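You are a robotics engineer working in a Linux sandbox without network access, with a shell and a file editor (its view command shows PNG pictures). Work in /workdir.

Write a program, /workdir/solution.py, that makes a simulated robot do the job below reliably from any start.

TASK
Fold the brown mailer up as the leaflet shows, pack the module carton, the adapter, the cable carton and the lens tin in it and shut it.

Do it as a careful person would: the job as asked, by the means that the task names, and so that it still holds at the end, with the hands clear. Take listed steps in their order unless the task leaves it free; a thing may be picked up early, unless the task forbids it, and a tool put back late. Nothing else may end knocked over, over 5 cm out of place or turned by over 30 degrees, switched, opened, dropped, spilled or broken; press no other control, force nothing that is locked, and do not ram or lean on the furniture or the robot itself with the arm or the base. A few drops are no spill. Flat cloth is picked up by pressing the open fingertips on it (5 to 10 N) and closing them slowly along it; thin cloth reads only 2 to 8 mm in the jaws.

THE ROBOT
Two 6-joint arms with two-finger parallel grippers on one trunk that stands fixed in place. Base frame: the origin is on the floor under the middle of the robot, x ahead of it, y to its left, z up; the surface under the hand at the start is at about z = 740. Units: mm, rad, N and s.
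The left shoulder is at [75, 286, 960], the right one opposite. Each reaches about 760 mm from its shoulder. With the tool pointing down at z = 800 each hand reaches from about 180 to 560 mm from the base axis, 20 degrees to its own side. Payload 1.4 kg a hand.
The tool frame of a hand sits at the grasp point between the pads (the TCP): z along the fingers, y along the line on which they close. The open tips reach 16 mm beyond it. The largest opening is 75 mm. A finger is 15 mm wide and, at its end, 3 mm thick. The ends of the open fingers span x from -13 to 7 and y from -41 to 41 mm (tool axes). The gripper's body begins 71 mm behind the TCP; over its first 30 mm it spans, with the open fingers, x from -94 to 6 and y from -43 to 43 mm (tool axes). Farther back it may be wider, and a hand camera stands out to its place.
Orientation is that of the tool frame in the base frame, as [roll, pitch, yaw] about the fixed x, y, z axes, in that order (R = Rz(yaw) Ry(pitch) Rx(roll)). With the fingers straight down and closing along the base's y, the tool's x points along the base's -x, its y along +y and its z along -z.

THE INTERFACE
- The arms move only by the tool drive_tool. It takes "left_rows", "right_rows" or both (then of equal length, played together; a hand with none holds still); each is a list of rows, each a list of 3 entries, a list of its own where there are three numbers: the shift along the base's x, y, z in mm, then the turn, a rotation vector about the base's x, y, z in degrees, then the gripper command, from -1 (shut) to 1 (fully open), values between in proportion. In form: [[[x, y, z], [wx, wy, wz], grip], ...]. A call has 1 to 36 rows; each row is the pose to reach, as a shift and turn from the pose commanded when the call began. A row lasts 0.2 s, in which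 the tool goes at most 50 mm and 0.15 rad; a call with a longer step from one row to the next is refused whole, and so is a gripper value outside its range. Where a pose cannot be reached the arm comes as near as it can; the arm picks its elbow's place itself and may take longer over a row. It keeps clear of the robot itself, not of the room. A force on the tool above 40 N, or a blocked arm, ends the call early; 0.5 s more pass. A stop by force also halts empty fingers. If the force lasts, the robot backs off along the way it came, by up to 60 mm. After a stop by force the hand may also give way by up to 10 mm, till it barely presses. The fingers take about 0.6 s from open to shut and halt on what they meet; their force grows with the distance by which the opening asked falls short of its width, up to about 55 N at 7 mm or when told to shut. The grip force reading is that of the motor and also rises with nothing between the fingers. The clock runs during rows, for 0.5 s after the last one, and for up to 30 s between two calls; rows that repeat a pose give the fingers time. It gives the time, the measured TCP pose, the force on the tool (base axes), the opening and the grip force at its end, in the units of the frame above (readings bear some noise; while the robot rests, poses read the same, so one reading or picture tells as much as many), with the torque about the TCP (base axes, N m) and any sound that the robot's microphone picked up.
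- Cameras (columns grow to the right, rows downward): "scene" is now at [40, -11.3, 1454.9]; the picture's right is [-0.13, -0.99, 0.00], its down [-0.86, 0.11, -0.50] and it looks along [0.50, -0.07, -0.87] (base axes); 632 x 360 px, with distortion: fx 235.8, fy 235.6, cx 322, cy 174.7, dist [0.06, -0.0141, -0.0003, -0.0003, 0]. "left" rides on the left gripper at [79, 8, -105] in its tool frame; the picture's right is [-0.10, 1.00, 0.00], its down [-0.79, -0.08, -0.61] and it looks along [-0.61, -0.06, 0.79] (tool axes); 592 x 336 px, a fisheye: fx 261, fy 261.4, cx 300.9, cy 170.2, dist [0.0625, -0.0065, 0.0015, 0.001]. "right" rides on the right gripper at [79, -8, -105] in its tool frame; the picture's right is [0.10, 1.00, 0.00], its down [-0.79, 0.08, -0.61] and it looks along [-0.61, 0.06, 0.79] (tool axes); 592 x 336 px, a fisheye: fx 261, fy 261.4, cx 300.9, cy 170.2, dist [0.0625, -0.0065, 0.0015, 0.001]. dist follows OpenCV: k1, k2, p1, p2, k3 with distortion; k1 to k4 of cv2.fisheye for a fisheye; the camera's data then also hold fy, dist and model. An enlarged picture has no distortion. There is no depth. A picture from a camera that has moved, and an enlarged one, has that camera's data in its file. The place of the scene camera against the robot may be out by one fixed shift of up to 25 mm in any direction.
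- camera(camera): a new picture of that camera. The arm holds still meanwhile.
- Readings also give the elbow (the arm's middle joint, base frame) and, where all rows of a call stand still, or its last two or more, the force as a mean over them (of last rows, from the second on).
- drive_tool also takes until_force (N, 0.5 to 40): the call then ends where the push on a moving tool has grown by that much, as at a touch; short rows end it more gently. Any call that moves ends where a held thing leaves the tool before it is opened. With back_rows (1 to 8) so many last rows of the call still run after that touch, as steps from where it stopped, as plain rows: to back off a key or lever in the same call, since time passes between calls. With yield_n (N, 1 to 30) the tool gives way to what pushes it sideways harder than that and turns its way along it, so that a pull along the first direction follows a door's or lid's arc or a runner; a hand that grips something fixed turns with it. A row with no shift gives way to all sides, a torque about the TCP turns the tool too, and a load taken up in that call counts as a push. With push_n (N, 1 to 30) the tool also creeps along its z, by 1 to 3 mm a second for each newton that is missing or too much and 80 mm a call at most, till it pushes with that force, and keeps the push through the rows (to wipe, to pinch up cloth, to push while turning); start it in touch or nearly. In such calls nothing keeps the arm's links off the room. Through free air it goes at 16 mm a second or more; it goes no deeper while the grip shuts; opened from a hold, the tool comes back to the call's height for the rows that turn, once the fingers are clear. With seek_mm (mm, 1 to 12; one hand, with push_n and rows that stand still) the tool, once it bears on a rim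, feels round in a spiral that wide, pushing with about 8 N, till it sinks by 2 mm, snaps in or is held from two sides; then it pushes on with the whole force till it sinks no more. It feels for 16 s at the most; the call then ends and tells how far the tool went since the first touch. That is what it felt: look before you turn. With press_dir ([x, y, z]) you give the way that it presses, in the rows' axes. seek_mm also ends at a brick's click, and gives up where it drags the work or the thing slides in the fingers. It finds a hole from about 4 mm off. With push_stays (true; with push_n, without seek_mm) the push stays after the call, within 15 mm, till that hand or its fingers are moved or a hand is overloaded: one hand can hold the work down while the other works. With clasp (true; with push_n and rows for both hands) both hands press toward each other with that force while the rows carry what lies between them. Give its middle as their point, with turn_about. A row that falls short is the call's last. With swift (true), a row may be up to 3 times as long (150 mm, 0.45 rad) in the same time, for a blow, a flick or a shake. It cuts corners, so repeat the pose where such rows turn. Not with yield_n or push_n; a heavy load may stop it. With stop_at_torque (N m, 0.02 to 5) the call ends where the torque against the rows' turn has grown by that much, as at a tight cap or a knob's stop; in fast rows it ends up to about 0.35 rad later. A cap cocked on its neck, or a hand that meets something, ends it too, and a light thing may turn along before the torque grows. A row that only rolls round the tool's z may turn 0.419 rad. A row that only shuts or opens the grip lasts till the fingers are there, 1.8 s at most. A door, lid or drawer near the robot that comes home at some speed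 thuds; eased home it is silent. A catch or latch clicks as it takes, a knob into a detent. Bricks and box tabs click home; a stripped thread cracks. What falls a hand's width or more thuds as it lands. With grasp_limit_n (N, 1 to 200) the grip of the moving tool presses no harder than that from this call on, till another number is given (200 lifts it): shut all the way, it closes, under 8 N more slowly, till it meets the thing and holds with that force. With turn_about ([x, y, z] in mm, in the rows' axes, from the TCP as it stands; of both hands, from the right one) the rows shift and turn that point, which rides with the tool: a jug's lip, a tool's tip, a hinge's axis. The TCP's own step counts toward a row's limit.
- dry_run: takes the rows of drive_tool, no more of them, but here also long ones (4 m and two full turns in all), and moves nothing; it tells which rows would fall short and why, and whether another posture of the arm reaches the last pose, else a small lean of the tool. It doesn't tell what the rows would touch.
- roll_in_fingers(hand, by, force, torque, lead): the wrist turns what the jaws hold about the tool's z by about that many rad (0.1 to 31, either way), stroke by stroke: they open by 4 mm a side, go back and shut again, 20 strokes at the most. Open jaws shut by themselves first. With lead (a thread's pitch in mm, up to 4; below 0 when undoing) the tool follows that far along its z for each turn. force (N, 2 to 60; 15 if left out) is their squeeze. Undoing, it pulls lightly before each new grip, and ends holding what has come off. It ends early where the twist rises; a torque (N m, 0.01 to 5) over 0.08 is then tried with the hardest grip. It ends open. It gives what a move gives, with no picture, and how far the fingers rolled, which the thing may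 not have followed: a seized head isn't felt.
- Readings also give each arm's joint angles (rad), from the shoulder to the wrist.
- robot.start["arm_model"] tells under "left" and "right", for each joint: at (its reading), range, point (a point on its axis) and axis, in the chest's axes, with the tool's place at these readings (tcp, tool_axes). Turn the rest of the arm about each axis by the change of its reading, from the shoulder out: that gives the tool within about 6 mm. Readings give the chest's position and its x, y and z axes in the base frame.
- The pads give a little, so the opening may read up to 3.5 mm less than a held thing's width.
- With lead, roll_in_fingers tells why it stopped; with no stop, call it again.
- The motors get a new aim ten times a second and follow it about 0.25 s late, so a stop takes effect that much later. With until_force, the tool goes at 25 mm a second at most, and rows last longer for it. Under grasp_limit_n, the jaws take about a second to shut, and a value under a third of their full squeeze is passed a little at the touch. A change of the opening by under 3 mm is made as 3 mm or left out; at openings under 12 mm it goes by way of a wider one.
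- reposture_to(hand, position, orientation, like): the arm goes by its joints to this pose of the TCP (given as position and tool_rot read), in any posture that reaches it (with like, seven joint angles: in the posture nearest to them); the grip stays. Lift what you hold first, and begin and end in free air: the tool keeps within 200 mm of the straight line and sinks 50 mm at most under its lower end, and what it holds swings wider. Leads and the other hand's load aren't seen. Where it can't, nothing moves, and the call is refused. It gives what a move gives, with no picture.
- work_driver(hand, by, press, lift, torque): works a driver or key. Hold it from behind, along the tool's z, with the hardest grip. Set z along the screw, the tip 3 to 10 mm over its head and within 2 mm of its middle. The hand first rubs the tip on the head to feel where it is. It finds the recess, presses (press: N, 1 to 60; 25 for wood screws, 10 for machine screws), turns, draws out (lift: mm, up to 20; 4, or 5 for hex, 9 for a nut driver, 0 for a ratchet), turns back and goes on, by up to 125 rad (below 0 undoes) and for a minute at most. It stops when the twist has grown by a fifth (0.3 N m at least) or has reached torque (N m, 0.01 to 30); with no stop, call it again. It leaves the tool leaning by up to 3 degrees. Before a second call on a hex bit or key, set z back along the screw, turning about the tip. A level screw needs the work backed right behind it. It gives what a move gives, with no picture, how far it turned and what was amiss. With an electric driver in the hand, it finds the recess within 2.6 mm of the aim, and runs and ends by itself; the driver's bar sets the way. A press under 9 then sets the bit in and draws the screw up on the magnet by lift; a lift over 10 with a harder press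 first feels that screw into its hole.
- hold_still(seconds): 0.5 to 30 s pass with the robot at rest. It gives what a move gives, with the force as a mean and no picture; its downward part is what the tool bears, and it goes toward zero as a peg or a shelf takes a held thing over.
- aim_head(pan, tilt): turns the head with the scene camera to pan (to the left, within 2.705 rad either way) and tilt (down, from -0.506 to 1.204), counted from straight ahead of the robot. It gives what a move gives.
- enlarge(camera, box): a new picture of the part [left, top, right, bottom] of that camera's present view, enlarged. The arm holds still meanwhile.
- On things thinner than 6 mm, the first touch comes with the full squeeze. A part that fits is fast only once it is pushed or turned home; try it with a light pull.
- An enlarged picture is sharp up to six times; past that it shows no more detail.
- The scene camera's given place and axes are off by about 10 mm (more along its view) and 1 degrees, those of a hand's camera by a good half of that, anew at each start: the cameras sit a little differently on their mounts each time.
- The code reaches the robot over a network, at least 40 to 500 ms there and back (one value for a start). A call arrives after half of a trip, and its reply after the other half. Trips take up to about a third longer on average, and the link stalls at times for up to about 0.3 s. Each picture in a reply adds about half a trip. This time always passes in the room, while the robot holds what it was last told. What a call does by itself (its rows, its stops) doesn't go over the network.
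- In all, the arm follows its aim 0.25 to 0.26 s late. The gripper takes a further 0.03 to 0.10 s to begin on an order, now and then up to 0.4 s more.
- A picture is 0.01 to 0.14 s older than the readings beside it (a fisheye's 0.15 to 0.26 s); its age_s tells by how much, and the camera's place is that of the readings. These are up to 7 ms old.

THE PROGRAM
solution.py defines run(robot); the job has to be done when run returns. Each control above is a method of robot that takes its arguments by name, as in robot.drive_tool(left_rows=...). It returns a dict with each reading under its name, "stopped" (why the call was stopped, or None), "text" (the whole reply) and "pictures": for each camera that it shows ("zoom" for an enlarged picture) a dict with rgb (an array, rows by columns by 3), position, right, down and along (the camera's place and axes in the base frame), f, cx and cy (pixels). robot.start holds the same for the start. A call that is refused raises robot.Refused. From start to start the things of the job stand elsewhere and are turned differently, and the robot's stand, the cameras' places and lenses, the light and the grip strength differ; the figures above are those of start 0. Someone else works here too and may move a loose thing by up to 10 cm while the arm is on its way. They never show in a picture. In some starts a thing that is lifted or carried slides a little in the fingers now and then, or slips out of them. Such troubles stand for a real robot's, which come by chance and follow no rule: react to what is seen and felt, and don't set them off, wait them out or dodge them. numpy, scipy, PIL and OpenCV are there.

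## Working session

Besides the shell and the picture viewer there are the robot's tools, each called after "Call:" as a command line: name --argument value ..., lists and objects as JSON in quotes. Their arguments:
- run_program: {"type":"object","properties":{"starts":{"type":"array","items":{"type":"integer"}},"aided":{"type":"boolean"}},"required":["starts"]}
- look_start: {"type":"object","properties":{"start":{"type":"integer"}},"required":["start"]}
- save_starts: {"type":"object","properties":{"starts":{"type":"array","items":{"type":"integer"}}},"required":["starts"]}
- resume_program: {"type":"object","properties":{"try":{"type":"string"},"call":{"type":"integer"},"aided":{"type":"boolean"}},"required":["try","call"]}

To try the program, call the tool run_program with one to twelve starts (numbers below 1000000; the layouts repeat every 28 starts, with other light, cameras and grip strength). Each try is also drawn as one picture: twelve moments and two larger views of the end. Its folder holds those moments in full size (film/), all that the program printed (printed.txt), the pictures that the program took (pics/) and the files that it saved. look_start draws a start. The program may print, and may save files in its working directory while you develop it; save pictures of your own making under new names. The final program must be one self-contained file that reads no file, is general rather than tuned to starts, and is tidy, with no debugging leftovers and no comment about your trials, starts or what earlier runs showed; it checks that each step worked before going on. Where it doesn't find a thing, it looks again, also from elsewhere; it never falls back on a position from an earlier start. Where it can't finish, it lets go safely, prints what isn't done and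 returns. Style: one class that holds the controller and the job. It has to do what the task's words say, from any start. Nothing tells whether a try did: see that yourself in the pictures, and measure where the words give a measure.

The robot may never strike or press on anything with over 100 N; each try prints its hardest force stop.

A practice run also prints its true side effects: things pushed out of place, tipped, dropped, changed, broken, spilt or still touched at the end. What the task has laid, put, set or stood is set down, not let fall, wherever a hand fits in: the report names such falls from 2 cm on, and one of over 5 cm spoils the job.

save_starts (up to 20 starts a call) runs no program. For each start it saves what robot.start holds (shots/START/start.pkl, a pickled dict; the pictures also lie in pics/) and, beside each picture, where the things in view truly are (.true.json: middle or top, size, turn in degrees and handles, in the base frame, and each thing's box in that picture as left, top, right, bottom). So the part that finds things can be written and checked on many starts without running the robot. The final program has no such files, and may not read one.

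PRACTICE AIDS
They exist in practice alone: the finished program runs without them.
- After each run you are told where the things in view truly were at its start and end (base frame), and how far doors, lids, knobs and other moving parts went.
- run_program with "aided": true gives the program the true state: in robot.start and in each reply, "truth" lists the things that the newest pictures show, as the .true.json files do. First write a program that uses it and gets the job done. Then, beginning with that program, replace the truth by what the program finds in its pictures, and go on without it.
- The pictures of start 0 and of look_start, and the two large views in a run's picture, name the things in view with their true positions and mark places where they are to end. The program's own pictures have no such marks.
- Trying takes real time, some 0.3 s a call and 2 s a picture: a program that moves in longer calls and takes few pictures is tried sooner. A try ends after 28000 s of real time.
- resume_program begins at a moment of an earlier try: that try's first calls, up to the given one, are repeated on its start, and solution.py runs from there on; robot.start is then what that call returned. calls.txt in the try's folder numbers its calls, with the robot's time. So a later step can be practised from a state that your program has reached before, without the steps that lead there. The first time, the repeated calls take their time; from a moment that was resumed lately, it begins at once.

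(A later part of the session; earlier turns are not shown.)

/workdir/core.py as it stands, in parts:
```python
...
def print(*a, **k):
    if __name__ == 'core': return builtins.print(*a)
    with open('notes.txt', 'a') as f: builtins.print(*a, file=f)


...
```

View /workdir/m.png

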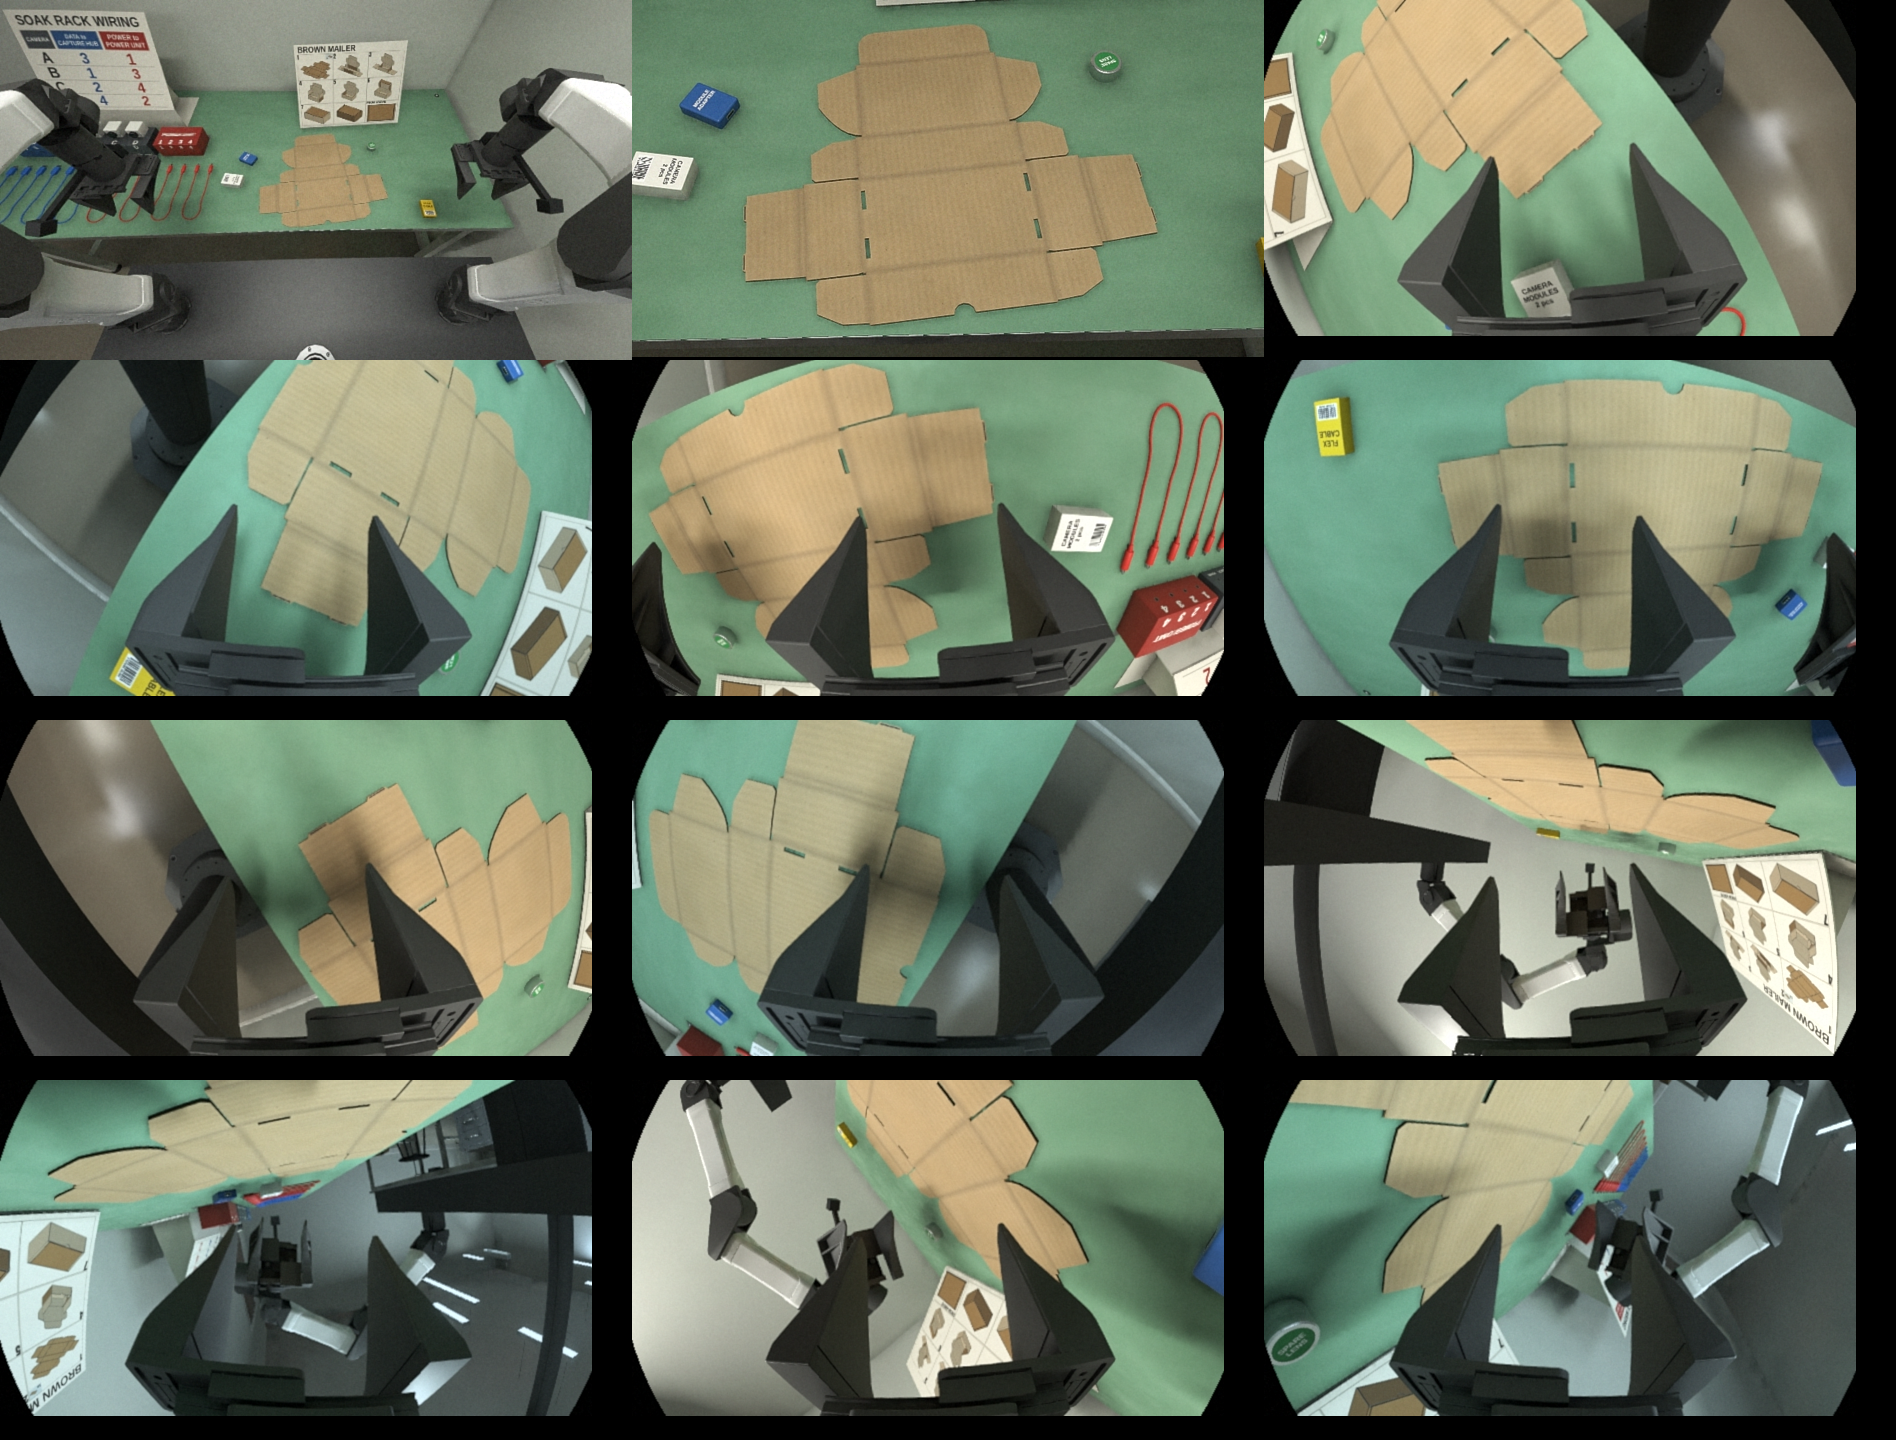

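```bash
cd /workdir; cat src/aa_card.py
```

```text
# ---------------------------------------------------------------- the mailer in any state of folding

def both_sides(half):
    return half + [(-u, v) for u, v in half[::-1]]


def make_panels():
    """Each panel on the flat blank, after the one that it hangs on."""
    ear = [(95, 59.3), (142.8, 59.3), (146.3, 63), (146.3, 96.4), (121.6, 110.4), (95, 112.3)]
    wing = [(87.3, 117.3), (102.8, 122.2), (120.2, 138.6), (135.6, 163.4), (135.6, 200.6), (87.3, 217.8)]
    table = {"floor": (None, (0, 0), (0, 1), both_sides([(98.2, -56.5), (98.2, 56.5)])),
             "front wall": ("floor", (0, -56.5), (0, -1), both_sides([(95, -113.8), (95, -56.5)])),
             "back wall": ("floor", (0, 56.5), (0, 1), both_sides([(95, 56.5), (95, 114.7)])),
             "lid": ("back wall", (0, 114.7), (0, 1), both_sides([(87.3, 114.7), (87.3, 224.2)])),
             "tuck": ("lid", (0, 224.2), (0, 1), both_sides([(82.3, 224.2), (82.3, 254), (76, 270), (61, 276.2)]))}
    for hand, s in SIDE.items():
        for name, parent, hinge, corners in [
                ("front ear", "front wall", 95, np.multiply(ear, (1, -1))),
                ("back ear", "back wall", 95, ear),
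                ("wing", "lid", 87.3, wing),
                ("outer wall", "floor", 98.2, [(98.2, -58), (156.2, -58), (156.2, 58), (98.2, 58)]),
                ("wall top", f"{hand} outer wall", 156.2, [(156.2, -53.7), (163.1, -53.7), (163.1, 53.7), (156.2, 53.7)]),
                ("inner wall", f"{hand} wall top", 163.1, [(163.1, -53.6), (218, -50.8), (218, 50.8), (163.1, 53.6)])]:
            table[f"{hand} {name}"] = (parent, (s * hinge, 0), (s, 0), np.multiply(corners, (s, 1)))
    panels = {}
    for name, (parent, hinge, out, corners) in table.items():
        corners = np.array(corners, float)
        corners = corners[cv2.convexHull(corners.astype(np.float32), returnPoints=False).ravel()]
        points, along, _ = outline_marks(corners, 4.0)
        normals = unit(np.roll(corners, -1, 0) - corners) @ [[0, -1], [1, 0]]
        crease = Crease(np.r_[hinge, 0.0], np.r_[out, 0.0], UP)
        inset = np.outer(np.abs((points - crease.origin) @ crease.out) < 0.1, crease.out)
        panels[name] = Panel(parent, crease, np.c_[corners, 0 * corners[:, 0]],
                             np.c_[normals, -(normals * corners).sum(1)],
                             np.vstack([points + (UP + inset) * CARD / 2, points - UP * CARD / 2]),
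                             np.vstack([along, along]))
    return panels


PANELS = make_panels()
TRAY = {name: 0 if name in ("floor", "lid", "tuck") or "wing" in name else 90 for name in PANELS}
LIKELY_FOLDS = {f"{hand} outer wall": [{f"{hand} wall top": top, f"{hand} inner wall": inner}
                                       for top, inner in [(0, 0), (30, 5), (60, 5), (65, 30), (70, 55), (90, 90)]]
                for hand in HANDS}
LIKELY_FOLDS["lid"] = [{"tuck": fold} for fold in (0, 20, 45, 70, 90)]


def panel_poses(box, folds):
    poses = {None: box}
    for name, panel in PANELS.items():
        origin, out, up = panel.crease
        rotation = turn(np.radians(folds.get(name, 0)) * np.cross(out, up))
        poses[name] = poses[panel.parent] @ pose(rotation, origin - rotation @ origin)
    return poses


def on_lid(lid, tuck, distance, outside=0.0):
    """A point on the tuck flap that far from the lid's edge, the way along it and the way it folds."""
    hinge = Crease(np.array([0, 57.5, 58.2]), (0, 0, 1), (0, -1, 0))
    along, normal = swung(hinge, lid + tuck)
    return hinge.origin + 109.5 * swung(hinge, lid)[0] + distance * along - outside * normal, along, normal


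def hanging_on(names):
    """These panels and all that fold along with them."""
    names = list(names)
    for name, panel in PANELS.items():
        if panel.parent in names and name not in names:
            names.append(name)
    return names


def seen_rims(view, poses, names):
    """Pixels on the rims of these panels that no card hides, with the rims' normals there
    and the length of rim that each stands for."""
    points = np.vstack([carry(poses[name], PANELS[name].rim) for name in names])
    along = np.vstack([PANELS[name].along @ poses[name][:3, :3].T for name in names])
    for name, panel in PANELS.items():
        back = invert(poses[name])
        local, eye = carry(back, points), carry(back, view.pose[:3, 3])
        face = np.sign(eye[2]) * (CARD / 2 - 0.2)
        share = (face - local[:, 2]) / (eye[2] - local[:, 2] + 1e-9)
        crossing = local[:, :2] + share[:, None] * (eye - local)[:, :2]
        clear = (share < 0) | ((crossing @ panel.sides[:, :2].T + panel.sides[:, 2]).max(1) > -0.3)
        points, along = points[clear], along[clear]
    pixels = project(view, points)
    tangent = project(view, points + along) - pixels
    return pixels, unit(tangent[:, ::-1] * (1, -1)), np.linalg.norm(tangent, axis=1)


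def silhouette(view, poses, names=PANELS):
    covered = np.zeros(view.rgb.shape[:2], np.uint8)
    for name in names:
        cv2.fillConvexPoly(covered, np.int32(project(view, carry(poses[name], PANELS[name].corners)) * 16), 1, 8, 4)
    return covered


def silhouette_sum(view, poses, layer):
    covered = silhouette(view, poses)
    return cv2.mean(layer, covered)[0] * cv2.countNonZero(covered)


def lid_from_aside(view, box, folds):
    """The folds of the lid and its tuck flap, by the mailer's silhouette in a view from the side."""
    paints = paint_map(view.rgb)
    brown = cv2.morphologyEx(np.float32(paints == paint("card")), cv2.MORPH_OPEN, np.ones((5, 5)))
    layer = np.float32(brown + 0.3 * (paints == DARK) - 0.4)
    return max(({"lid": lid, "tuck": tuck} for lid in range(90, 14, -3) for tuck in (100, 50)),
               key=lambda trial: silhouette_sum(view, panel_poses(box, {**folds, **trial}), layer))


def make_judge(view, blur):
    """A function that tells how well the picture bears out a pose and state of the mailer."""
    r, g, _ = np.moveaxis(view.rgb.astype(np.float32) + 20, -1, 0)
    layers = cv2.GaussianBlur(np.dstack([np.log(r + g), 2 * np.log(r / g)]), (0, 0), blur)
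    slopes = np.dstack([cv2.Scharr(layers, -1, 1, 0), cv2.Scharr(layers, -1, 0, 1)]) * (blur + 0.5) / 1.6
    kind = card_map(view.rgb)
    height, width = np.array(kind.shape) // 2

    def judge(box, folds, ignored=()):
        poses = panel_poses(box, folds)
        pixels, normal, length = seen_rims(view, poses, [name for name in PANELS if name not in ignored])
        if not len(pixels):
            return 0.0
        slope = sample(slopes, pixels[None])[0]
        strength = np.linalg.norm(slope[:, :2] * normal[:, :1] + slope[:, 2:] * normal[:, 1:], axis=1)
        column, row = np.clip(np.round(pixels / 2), 0, (width - 1, height - 1)).astype(int).T
        crowd = np.bincount(row * width + column, length, height * width).reshape(height, width)
        crowd = sample(cv2.GaussianBlur(crowd.astype(np.float32), (0, 0), 1.2), pixels[None] / 2)[0] * 6
        score = (length / np.maximum(crowd, 1) * (strength / (1 + strength) - 0.3)).sum()
        if ignored:
            return score
        return score + 0.01 * silhouette_sum(view, poses, kind)

    return judge


def match_shadow(view, box, folds, turns, reach):
    """The mailer's rough pose near the given one, by matching its shape with the brown in the picture."""
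    step, half, eye = 4.0, 75, view.pose[:3, 3]
    corner = box[:2, 3] - reach - half * step
    brown = np.maximum(card_map(top_view(view, corner, [2 * (reach + half * step)] * 2, step, TABLE)), 0)
    best = (0, box)
    for yaw in turns:
        turned, shape = box @ pose(rot_z(yaw)), np.zeros((2 * half + 1,) * 2, np.float32)
        poses = panel_poses(turned, folds)
        for name, panel in PANELS.items():
            rays = carry(poses[name], panel.corners) - eye
            cast = eye + rays * (TABLE - eye[2]) / rays[:, 2:] - box[:3, 3]
            cv2.fillConvexPoly(shape, np.int32(np.round(cast[:, 1::-1] / step)) + half, 1)
        score = cv2.matchTemplate(brown, 2 * shape - cv2.dilate(shape, np.ones((11, 11))), cv2.TM_CCORR) / shape.sum()
        if score.max() > best[0]:
            cell = np.array(np.unravel_index(score.argmax(), score.shape))
            best = (score.max(), pose(turned[:3, :3], (*((cell + half) * step + corner), box[2, 3])))
    return best


def climb(score, start, steps):
    """Steps along one axis at a time, with ever shorter steps, to where the score is highest."""
    place, best = np.array(start, float), score(start)
    for step in (np.diag(steps), np.diag(steps) / 3):
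        for _ in range(12):
            value, index = max((score(place + move), i) for i, move in enumerate([*step, *-step]))
            if value <= best:
                break
            place, best = place + [*step, *-step][index], value
    return place


def fit_mailer(view, box, folds, loose):
    """Score, pose and folds of the mailer; the folds of the loose panels are sought in their ranges."""
    folds = dict(folds)
    for blur in (3.0, 1.5):
        judge = make_judge(view, blur)
        box = box @ slide(*climb(lambda x: judge(box @ slide(*x), folds, hanging_on(loose)),
                                 np.zeros(3), np.array([1, 1, 0.5]) * blur))
    for _ in range(2):
        for name, (low, high) in loose.items():
            trials = [{name: fold} for fold in np.arange(low, high + 1, 2.5)]
            trials += [{**trial, **further} for trial in trials[::2] for further in LIKELY_FOLDS.get(name, [])
                       if set(further) <= set(loose)]
            folds.update(max(trials, key=lambda trial: judge(box, {**folds, **trial})))
    judge = make_judge(view, 0.8)

    def state(x):
        return box @ slide(*x[:3]), {**folds, **dict(zip(loose, x[3:]))}

    best = state(climb(lambda x: judge(*state(x)), [0, 0, 0, *(folds[name] for name in loose)],
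                       [0.8, 0.8, 0.4] + [1.5] * len(loose)))
    return judge(*best), *best
```

```bash
cd /workdir; cat src/ab_items.py
```

```text
# ---------------------------------------------------------------- the things to pack

def paint_map(rgb):
    """The number in PAINTS of each pixel's colour, which is judged against the mat's."""
    logs = np.log(cv2.GaussianBlur(rgb.astype(np.float32), (0, 0), 0.7) + 12)
    shades = np.dstack([logs[..., 0] - logs[..., 1], logs[..., 2] - logs[..., 1], logs[..., 1]])
    mat = card_map(rgb) < 0
    shades -= np.median(shades[mat], axis=0) if mat.sum() > 500 else (-0.27, -0.2, 5)
    paints = np.linalg.norm(shades[..., None, :2] - np.array(list(PAINTS.values())), axis=-1).argmin(-1)
    paints[np.isin(paints, (paint("white"), paint("card"))) & (shades[..., 2] < -0.8)] = DARK
    return paints


def paint(name):
    return list(PAINTS).index(name)


def body_corners(body):
    """The corners of a thing's foot and of its top."""
    if body.round:
        foot = [rot_z(angle) @ (body.size[0] / 2, 0, 0) for angle in range(0, 360, 20)]
    else:
        foot = np.array([(1, 1, 0), (-1, 1, 0), (-1, -1, 0), (1, -1, 0)]) * body.size / 2
    return carry(body.place, foot), carry(body.place, foot + UP * body.size[2])


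def close_up(view, image, point, half=150, scale=2.0):
    """A square view of an image around a point, with `scale` pixels to a millimetre there."""
    ray = point - view.pose[:3, 3]
    camera, distance = pose(aim(ray, view.pose[:3, 0]), view.pose[:3, 3]), np.linalg.norm(ray)
    across, down = np.meshgrid(*[(np.arange(2 * half) - half) / scale] * 2)
    grid = carry(camera, np.dstack([across, down, np.full(down.shape, distance)]))
    return View(sample(image, project(view, grid)), camera, scale * distance, half, None, None)


def fit_body(view, layers, body):
    """A thing's pose near the given one, and how well (up to 1) the picture bears it out.
    The layers tell what may be a part of the thing, what has its own colour and what is ground."""
    near = close_up(view, layers, carry(body.place, UP * body.size[2]))
    near.rgb[..., :2] = cv2.morphologyEx(near.rgb[..., :2], cv2.MORPH_CLOSE, np.ones((9, 9)))

    def shape(points):
        hull = cv2.convexHull(np.int32(np.clip(project(near, points), -999, 999) * 16))
        return cv2.fillConvexPoly(np.zeros(near.rgb.shape[:2], np.uint8), hull, 1, 8, 4)

    def judge(x):
        foot, top = body_corners(body._replace(place=body.place @ slide(*x)))
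        whole = shape(np.vstack([foot, top]))
        part, own = cv2.mean(near.rgb, shape(top) if body.round else whole)[:2]
        ring = cv2.dilate(whole, np.ones((17, 17))) - whole
        return part * min(1, 0.7 + own) + cv2.mean(near.rgb, ring)[2] - 1

    tries = [climb(judge, (0, 0, yaw), (6, 6, 12)) for yaw in ([0] if body.round else range(0, 180, 45))]
    best = climb(judge, max(tries, key=judge), (1, 1, 0 if body.round else 2))
    return judge(best), body._replace(place=body.place @ slide(*best))


def find_thing(view, paints, thing, corner, size, height=TABLE):
    """Score and body of the best match for a thing that stands within a rectangle, or (0, None).
    The tin may lie with its bare underside up."""
    found = match_thing(view, paints, thing, corner, size, height)
    if thing.round and found[0] < 0.5:
        off_card = np.where(paints == paint("card"), DARK, paints)
        score, body = match_thing(view, off_card, thing._replace(paint="white"), corner, size, height)
        return (score, body) if score > 0.7 else found
    return found


def match_thing(view, paints, thing, corner, size, height):
    own = np.float32(paints == paint(thing.paint))
    grey = np.isin(paints, (paint("white"), DARK, HIDDEN))
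    ground = np.isin(paints, (paint("mat"), paint("card"), HIDDEN))
    layers, step, margin = np.float32(np.dstack([np.maximum(own, 0.9 * grey), own, ground])), 3.0, 60
    corner = np.subtract(corner, margin)
    plan = top_view(view._replace(rgb=layers), corner, np.add(size, 2 * margin), step, height + thing.size[2])
    middle, around = cv2.blur(plan, (9, 9)), cv2.blur(plan[..., 2], (37, 37))
    peaks = (middle[..., 0] * np.minimum(1, 4 * middle[..., 1]) * around)[20:-20, 20:-20].copy()
    width, length, thickness = thing.size
    lies = [thing.size, (thickness, length, width), (thickness, width, length)][:3 - thing.round]
    best = (0, None)
    for _ in range(3):
        _, peak, _, (column, row) = cv2.minMaxLoc(peaks)
        if peak < 0.15:
            break
        cv2.circle(peaks, (column, row), 15, 0, -1)
        cell = np.add((row, column), 10) + center_of_mass(plan[row + 10:row + 31, column + 10:column + 31, 1])
        place = pose(at=(*(corner + step * cell), height))
        for lie, trust in zip(lies, (1, 0.88, 0.88)):
            if best[0] < 0.85:
                score, body = fit_body(view, layers, Body(np.array(lie), thing.round and lie == thing.size, place))
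                best = max(best, (score * trust, body), key=lambda found: found[0])
    return best


# ---------------------------------------------------------------- the table's map

def cells(points):
    """Row and column of points on the map."""
    index = np.round((np.asarray(points)[..., :2] - MAP_CORNER) / MAP_STEP)
    return np.int32(np.clip(index, 0, np.divide(MAP_SIZE, MAP_STEP) - 1))


def patch(*polygons):
    """The map's cells within these polygons."""
    mask = np.zeros(np.int32(np.divide(MAP_SIZE, MAP_STEP)), np.uint8)
    for polygon in polygons:
        cv2.fillPoly(mask, [cells(polygon)[:, ::-1].copy()], 1)
    return mask


def disc(radius):
    return cv2.getStructuringElement(cv2.MORPH_ELLIPSE, (2 * round(radius / MAP_STEP) + 1,) * 2)


def widened(layer, radius):
    return cv2.dilate(layer, disc(radius))


def shadow(eye, points):
    """What a convex thing hides of the table."""
    cast = eye + (points - eye) * (TABLE - eye[2]) / (points[:, 2:] - eye[2])
    return patch(cv2.convexHull(np.float32(cast[:, :2]))[:, 0])


def flat(place, outline):
    return carry(place, np.c_[outline, np.zeros(len(outline))])


def headroom(heights, tip, gap, laden=False):
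    """How far a hand is above all that stands on the table."""
    points = carry(tip, hand_points(gap))
    if laden:
        points = np.vstack([points, tip[:3, 3] + [(x, y, -6) for x in (-30, 0, 30) for y in (-30, 0, 30)]])
    return (points[:, 2] - TABLE - heights[tuple(cells(points).T)]).min()


def grasp_on(body, bearing, degrees, short=0):
    """A grasp with the fingers leaning toward a bearing in the thing's frame, short of its middle."""
    slope, across = np.radians(degrees), np.radians(bearing)
    tip = pose(rot_y(-degrees) @ aim((0, 0, -1), (-1, 0, 0)),
               ((body.size[2] / 2 - 4) * np.tan(slope) - short, 0, 4.5 + 5 * np.sin(slope) ** 2))
    width = body.size[0] if body.round else body.size[int(abs(np.cos(across)) > 0.7)]
    return Grasp(body.place @ pose(rot_z(bearing)), tip, width)


def berth_frame(thing, width):
    """Where a grasp's frame is to come in the mailer. In the back row the thing is tipped
    forward, which keeps the hand off the lid."""
    u, v = thing.berth
    if v < 0:
        return pose(rot_z(90), (u, v, CARD / 2))
    return pose(rot_x(18), (u, v - width / 2, CARD / 2)) @ pose(rot_z(0 if u < 0 else 180), (0, width / 2, 0))


# ---------------------------------------------------------------- pushing the flat blank
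# Places on the table are complex numbers here; those on the blank count from its middle.

def spot_of(points):
    return np.asarray(points)[..., 0] + 1j * np.asarray(points)[..., 1]


def point_of(spots, height=TABLE):
    return np.stack([np.real(spots), np.imag(spots), np.full(np.shape(spots), height)], -1)


def make_pushes():
    """Ways to push with a fingertip on a straight piece of the blank's rim: where the tip lands, where
    it bears, and the blank's shift and turn along the way, as friction all over its face makes them."""
    def distance(point):
        return -cv2.pointPolygonTest(np.float32(OUTLINE), point[:2].tolist(), True)

    rows, shares = [], np.linspace(0, 1, 7)
    for point, along, outward in zip(*outline_marks(OUTLINE, 17)):
        if all(13 < distance(point + 15 * outward + side * along) < 16.5 for side in (-8, 0, 8)):
            contact, out = spot_of(point - BLANK_MIDDLE), spot_of(outward)
            for slant, length in product((-0.4, 0, 0.4), (8, 15, 25, 40, 60, 90, 130, 180, 250)):
                force = -out * np.exp(1j * slant)
                spin = (np.conj(contact) * force).imag / BLANK_RADIUS**2
                way = shares * length / abs(force + 1j * spin * contact)
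                rows.append((contact + 15 * out, contact + 5 * out, length,
                             force * way * np.exp(0.5j * spin * way) * np.sinc(spin * way / (2 * np.pi)), spin * way))
    return Push(*map(np.array, zip(*rows)))


PUSHES = make_pushes()


def blank_state(box):
    return spot_of(carry(box, BLANK_MIDDLE)), np.radians(heading(box))


def blank_at(middle, yaw):
    return pose(rot_z(np.degrees(yaw)), point_of(middle, TABLE + CARD / 2)) @ pose(at=-BLANK_MIDDLE)


def pushed(middle, yaw, stages):
    """The blank's middle and yaw and the fingertip's place at these stages of every push."""
    middles, yaws = middle + np.exp(1j * yaw) * PUSHES.shift[:, stages], yaw + PUSHES.turn[:, stages]
    return middles, yaws, middles + np.exp(1j * yaws) * PUSHES.bearing[:, None]


def blank_miss(middle, yaw, goal):
    """How far the blank is from its goal; up to 9 is near enough."""
    shift, spin = middle - blank_state(goal)[0], wrap(np.degrees(yaw) - heading(goal))
    return np.sqrt(shift.real**2 + (0.4 * shift.imag) ** 2 + (2.2 * spin) ** 2)
```

```bash
cd /workdir; cat > cast.py <<'E'
import glob,cv2,numpy as np,sys
def chroma(f):
    im=cv2.imread(f)[...,::-1].astype(np.float32)
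    im=cv2.GaussianBlur(im,(0,0),1.2)
    l=np.log(im+5); a=l[...,0]-l[...,1]; b=l[...,2]-l[...,1]
    ok=(im[...,1]>70)&(im.max(-1)<250)
    mat=ok&(a+b<-0.25)&(a<-0.1)&(b<0.02)&(b>-0.5)
    m=np.array([np.median(a[mat]),np.median(b[mat])])
    card=ok&(np.hypot(a-m[0]-0.44,b-m[1]+0.12)<0.15)
    return m,np.array([np.median(a[card]),np.median(b[card])]),np.median(im[...,1][mat]),np.median(im[...,1][card])
seen={}
for d in sorted(glob.glob('runs/0[6-9]*_start*')):
    s=int(d.split('start')[1])
    fs=sorted(glob.glob(d+'/pics/0*.png'))
    if s in seen or not any('004_zoom' in f for f in fs): continue
    seen[s]=1
    out=[]
    for c in ('zoom','left','right'):
        g=[f for f in fs if c in f and '/000' not in f][:3 if c!='zoom' else 1]
        r=[chroma(f) for f in g]
        if not r: continue
        m=np.array([x[0] for x in r]);k=np.array([x[1] for x in r])
        out.append(f"{c[0]} m{np.round(m.mean(0),2)}±{np.ptp(m,axis=0).max():.2f} c{np.round(k.mean(0),2)} {np.mean([x[2] for x in r]):.0f}")
    print(s,' | '.join(out).replace('  ',' '))
E
python3 cast.py 2>/dev/null
```

```text
1 z m[-0.29 -0.22]±0.00 c[ 0.14 -0.29] 139 | l m[-0.3 -0.18]±0.01 c[ 0.12 -0.25] 160 | r m[-0.25 -0.22]±0.01 c[ 0.17 -0.29] 151
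13 z m[-0.3 -0.23]±0.00 c[ 0.14 -0.3 ] 130 | l m[-0.31 -0.2 ]±0.01 c[ 0.11 -0.27] 141 | r m[-0.25 -0.25]±0.01 c[ 0.17 -0.31] 150
24 z m[-0.32 -0.21]±0.00 c[ 0.11 -0.27] 134 | l m[-0.27 -0.19]±0.00 c[ 0.15 -0.26] 159 | r m[-0.28 -0.19]±0.01 c[ 0.14 -0.26] 168
4 z m[-0.22 -0.27]±0.00 c[ 0.21 -0.34] 141 | l m[-0.26 -0.23]±0.01 c[ 0.15 -0.3 ] 164 | r m[-0.23 -0.25]±0.01 c[ 0.18 -0.32] 158
5 z m[-0.27 -0.21]±0.00 c[ 0.17 -0.28] 136 | l m[-0.22 -0.21]±0.01 c[ 0.19 -0.29] 155 | r m[-0.26 -0.21]±0.01 c[ 0.16 -0.28] 169
7 z m[-0.28 -0.19]±0.00 c[ 0.14 -0.26] 166 | l m[-0.25 -0.21]±0.00 c[ 0.14 -0.28] 200 | r m[-0.25 -0.2 ]±0.00 c[ 0.14 -0.27] 188
0 z m[-0.28 -0.2 ]±0.00 c[ 0.15 -0.27] 138 | l m[-0.22 -0.22]±0.01 c[ 0.2 -0.29] 151 | r m[-0.25 -0.23]±0.01 c[ 0.17 -0.3 ] 140
10 z m[-0.23 -0.25]±0.00 c[ 0.21 -0.32] 124 | l m[-0.2 -0.26]±0.01 c[ 0.22 -0.33] 136 | r m[-0.21 -0.23]±0.01 c[ 0.21 -0.31] 153
11 z m[-0.22 -0.28]±0.00 c[ 0.2 -0.35] 139 | l m[-0.2 -0.27]±0.01 c[ 0.21 -0.35] 157 | r m[-0.2 -0.27]±0.01 c[ 0.21 -0.34] 194
12 z m[-0.3 -0.19]±0.00 c[ 0.14 -0.26] 135 | l m[-0.29 -0.18]±0.01 c[ 0.14 -0.25] 146 | r m[-0.27 -0.2 ]±0.01 c[ 0.16 -0.27] 135
14 z m[-0.29 -0.25]±0.00 c[ 0.15 -0.32] 136 | l m[-0.21 -0.28]±0.01 c[ 0.21 -0.35] 148 | r m[-0.25 -0.21]±0.01 c[ 0.18 -0.28] 134
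2 z m[-0.26 -0.2 ]±0.00 c[ 0.15 -0.27] 170 | l m[-0.26 -0.18]±0.00 c[ 0.13 -0.25] 194 | r m[-0.25 -0.18]±0.01 c[ 0.14 -0.25] 188
3 z m[-0.22 -0.26]±0.00 c[ 0.21 -0.34] 138 | l m[-0.22 -0.26]±0.00 c[ 0.19 -0.33] 150 | r m[-0.28 -0.21]±0.01 c[ 0.13 -0.28] 157
6 z m[-0.24 -0.27]±0.00 c[ 0.2 -0.34] 114 | l m[-0.25 -0.24]±0.00 c[ 0.17 -0.31] 146 | r m[-0.2 -0.27]±0.01 c[ 0.22 -0.34] 151
8 z m[-0.25 -0.23]±0.00 c[ 0.17 -0.3 ] 137 | l m[-0.2 -0.21]±0.01 c[ 0.2 -0.28] 166 | r m[-0.22 -0.23]±0.01 c[ 0.19 -0.3 ] 151
9 z m[-0.22 -0.24]±0.00 c[ 0.2 -0.31] 147 | l m[-0.23 -0.21]±0.01 c[ 0.17 -0.28] 157 | r m[-0.22 -0.23]±0.01 c[ 0.19 -0.3 ] 168
15 z m[-0.25 -0.24]±0.00 c[ 0.17 -0.31] 152 | l m[-0.24 -0.22]±0.00 c[ 0.16 -0.3 ] 149 | r m[-0.27 -0.22]±0.01 c[ 0.14 -0.29] 167
16 z m[-0.25 -0.23]±0.00 c[ 0.17 -0.3 ] 157 | l m[-0.21 -0.21]±0.01 c[ 0.2 -0.29] 130 | r m[-0.24 -0.2 ]±0.01 c[ 0.17 -0.27] 167
17 z m[-0.29 -0.24]±0.00 c[ 0.14 -0.31] 131 | l m[-0.25 -0.25]±0.01 c[ 0.17 -0.32] 145 | r m[-0.26 -0.24]±0.01 c[ 0.16 -0.31] 150
18 z m[-0.23 -0.23]±0.00 c[ 0.17 -0.3 ] 155 | l m[-0.18 -0.27]±0.00 c[ 0.21 -0.34] 185 | r m[-0.23 -0.22]±0.01 c[ 0.15 -0.29] 201
20 z m[-0.26 -0.22]±0.00 c[ 0.17 -0.29] 122 | l m[-0.28 -0.18]±0.01 c[ 0.14 -0.25] 145 | r m[-0.25 -0.22]±0.01 c[ 0.17 -0.29] 139
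22 z m[-0.26 -0.24]±0.00 c[ 0.16 -0.31] 163 | l m[-0.23 -0.23]±0.00 c[ 0.16 -0.3 ] 181 | r m[-0.24 -0.21]±0.01 c[ 0.15 -0.28] 178
23 z m[-0.27 -0.25]±0.00 c[ 0.17 -0.32] 132 | l m[-0.22 -0.26]±0.01 c[ 0.19 -0.33] 161 | r m[-0.24 -0.25]±0.01 c[ 0.18 -0.33] 151
25 z m[-0.24 -0.25]±0.00 c[ 0.19 -0.32] 159 | l m[-0.24 -0.24]±0.00 c[ 0.17 -0.31] 170 | r m[-0.26 -0.23]±0.01 c[ 0.15 -0.3 ] 159
26 z m[-0.37 -0.14]±0.00 c[ 0.08 -0.22] 125 | l m[-0.31 -0.14]±0.01 c[ 0.12 -0.21] 146 | r m[-0.25 -0.19]±0.01 c[ 0.18 -0.26] 123
27 z m[-0.26 -0.27]±0.00 c[ 0.17 -0.34] 141 | l m[-0.23 -0.29]±0.02 c[ 0.19 -0.36] 140 | r m[-0.26 -0.25]±0.01 c[ 0.16 -0.32] 147
28 z m[-0.26 -0.26]±0.00 c[ 0.17 -0.33] 127 | l m[-0.26 -0.22]±0.01 c[ 0.15 -0.3 ] 166 | r m[-0.27 -0.2 ]±0.01 c[ 0.15 -0.27] 151
29 z m[-0.31 -0.18]±0.00 c[ 0.14 -0.25] 110 | l m[-0.27 -0.18]±0.00 c[ 0.16 -0.25] 141 | r m[-0.26 -0.18]±0.01 c[ 0.17 -0.25] 139
31 z m[-0.22 -0.24]±0.00 c[ 0.2 -0.31] 150 | l m[-0.21 -0.23]±0.00 c[ 0.18 -0.3 ] 172 | r m[-0.26 -0.22]±0.01 c[ 0.14 -0.28] 153
32 z m[-0.27 -0.22]±0.00 c[ 0.16 -0.29] 159 | l m[-0.24 -0.21]±0.01 c[ 0.17 -0.29] 137 | r m[-0.23 -0.22]±0.01 c[ 0.18 -0.29] 151
33 z m[-0.25 -0.26]±0.00 c[ 0.19 -0.33] 125 | l m[-0.28 -0.2 ]±0.01 c[ 0.15 -0.29] 226 | r m[-0.25 -0.25]±0.01 c[ 0.17 -0.32] 136
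35 z m[-0.3 -0.26]±0.00 c[ 0.13 -0.34] 139 | l m[-0.23 -0.25]±0.01 c[ 0.18 -0.33] 163 | r m[-0.17 -0.31]±0.01 c[ 0.24 -0.38] 145
36 z m[-0.31 -0.19]±0.00 c[ 0.11 -0.26] 140 | l m[-0.21 -0.24]±0.01 c[ 0.19 -0.31] 186 | r m[-0.2 -0.25]±0.01 c[ 0.21 -0.32] 157
39 z m[-0.26 -0.22]±0.00 c[ 0.17 -0.29] 141 | l m[-0.28 -0.2 ]±0.01 c[ 0.13 -0.27] 167 | r m[-0.22 -0.22]±0.01 c[ 0.19 -0.3 ] 166
40 z m[-0.21 -0.27]±0.00 c[ 0.21 -0.34] 144 | l m[-0.22 -0.22]±0.01 c[ 0.17 -0.29] 186 | r m[-0.21 -0.24]±0.01 c[ 0.19 -0.32] 156
41 z m[-0.25 -0.27]±0.00 c[ 0.18 -0.34] 139 | l m[-0.21 -0.27]±0.01 c[ 0.2 -0.34] 170 | r m[-0.22 -0.29]±0.02 c[ 0.19 -0.36] 161
49 z m[-0.24 -0.25]±0.00 c[ 0.19 -0.32] 128 | l m[-0.3 -0.19]±0.01 c[ 0.12 -0.26] 153 | r m[-0.29 -0.21]±0.01 c[ 0.12 -0.28] 165
52 z m[-0.21 -0.24]±0.00 c[ 0.21 -0.31] 150 | l m[-0.16 -0.24]±0.00 c[ 0.23 -0.31] 174 | r m[-0.24 -0.2 ]±0.01 c[ 0.15 -0.27] 185
100 z m[-0.31 -0.21]±0.00 c[ 0.12 -0.28] 120 | l m[-0.28 -0.21]±0.01 c[ 0.14 -0.28] 155 | r m[-0.29 -0.18]±0.01 c[ 0.13 -0.26] 145
101 z m[-0.17 -0.31]±0.00 c[ 0.25 -0.38] 138 | l m[-0.26 -0.22]±0.01 c[ 0.15 -0.29] 160 | r m[-0.2 -0.26]±0.01 c[ 0.21 -0.34] 147
102 z m[-0.25 -0.23]±0.00 c[ 0.19 -0.3 ] 122 | l m[-0.25 -0.22]±0.00 c[ 0.17 -0.29] 149 | r m[-0.26 -0.21]±0.01 c[ 0.16 -0.29] 166
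103 z m[-0.26 -0.19]±0.00 c[ 0.16 -0.25] 143 | l m[-0.28 -0.17]±0.00 c[ 0.12 -0.24] 167 | r m[-0.24 -0.18]±0.01 c[ 0.15 -0.24] 176
104 z m[-0.28 -0.24]±0.00 c[ 0.15 -0.31] 129 | l m[-0.26 -0.21]±0.01 c[ 0.16 -0.29] 151 | r m[-0.27 -0.22]±0.01 c[ 0.14 -0.28] 157
105 z m[-0.29 -0.23]±0.00 c[ 0.15 -0.3 ] 130 | l m[-0.22 -0.23]±0.01 c[ 0.2 -0.31] 123 | r m[-0.25 -0.21]±0.01 c[ 0.16 -0.29] 152
106 z m[-0.28 -0.25]±0.00 c[ 0.15 -0.32] 138 | l m[-0.26 -0.23]±0.01 c[ 0.15 -0.3 ] 166 | r m[-0.39 -0.16]±0.01 c[ 0.03 -0.23] 161
107 z m[-0.29 -0.19]±0.00 c[ 0.14 -0.26] 132 | l m[-0.23 -0.21]±0.01 c[ 0.19 -0.28] 141 | r m[-0.29 -0.18]±0.01 c[ 0.13 -0.25] 164
108 z m[-0.25 -0.22]±0.00 c[ 0.18 -0.29] 140 | l m[-0.3 -0.15]±0.00 c[ 0.11 -0.22] 177 | r m[-0.26 -0.18]±0.01 c[ 0.15 -0.24] 181
109 z m[-0.27 -0.22]±0.00 c[ 0.18 -0.3 ] 122 | l m[-0.28 -0.19]±0.00 c[ 0.14 -0.26] 141 | r m[-0.28 -0.18]±0.01 c[ 0.15 -0.25] 141
110 z m[-0.31 -0.15]±0.00 c[ 0.14 -0.22] 108 | l m[-0.28 -0.17]±0.01 c[ 0.15 -0.25] 132 | r m[-0.32 -0.14]±0.01 c[ 0.11 -0.2 ] 134
123 z m[-0.27 -0.19]±0.00 c[ 0.16 -0.26] 122 | l m[-0.3 -0.15]±0.01 c[ 0.12 -0.22] 147 | r m[-0.28 -0.17]±0.01 c[ 0.15 -0.24] 127
```

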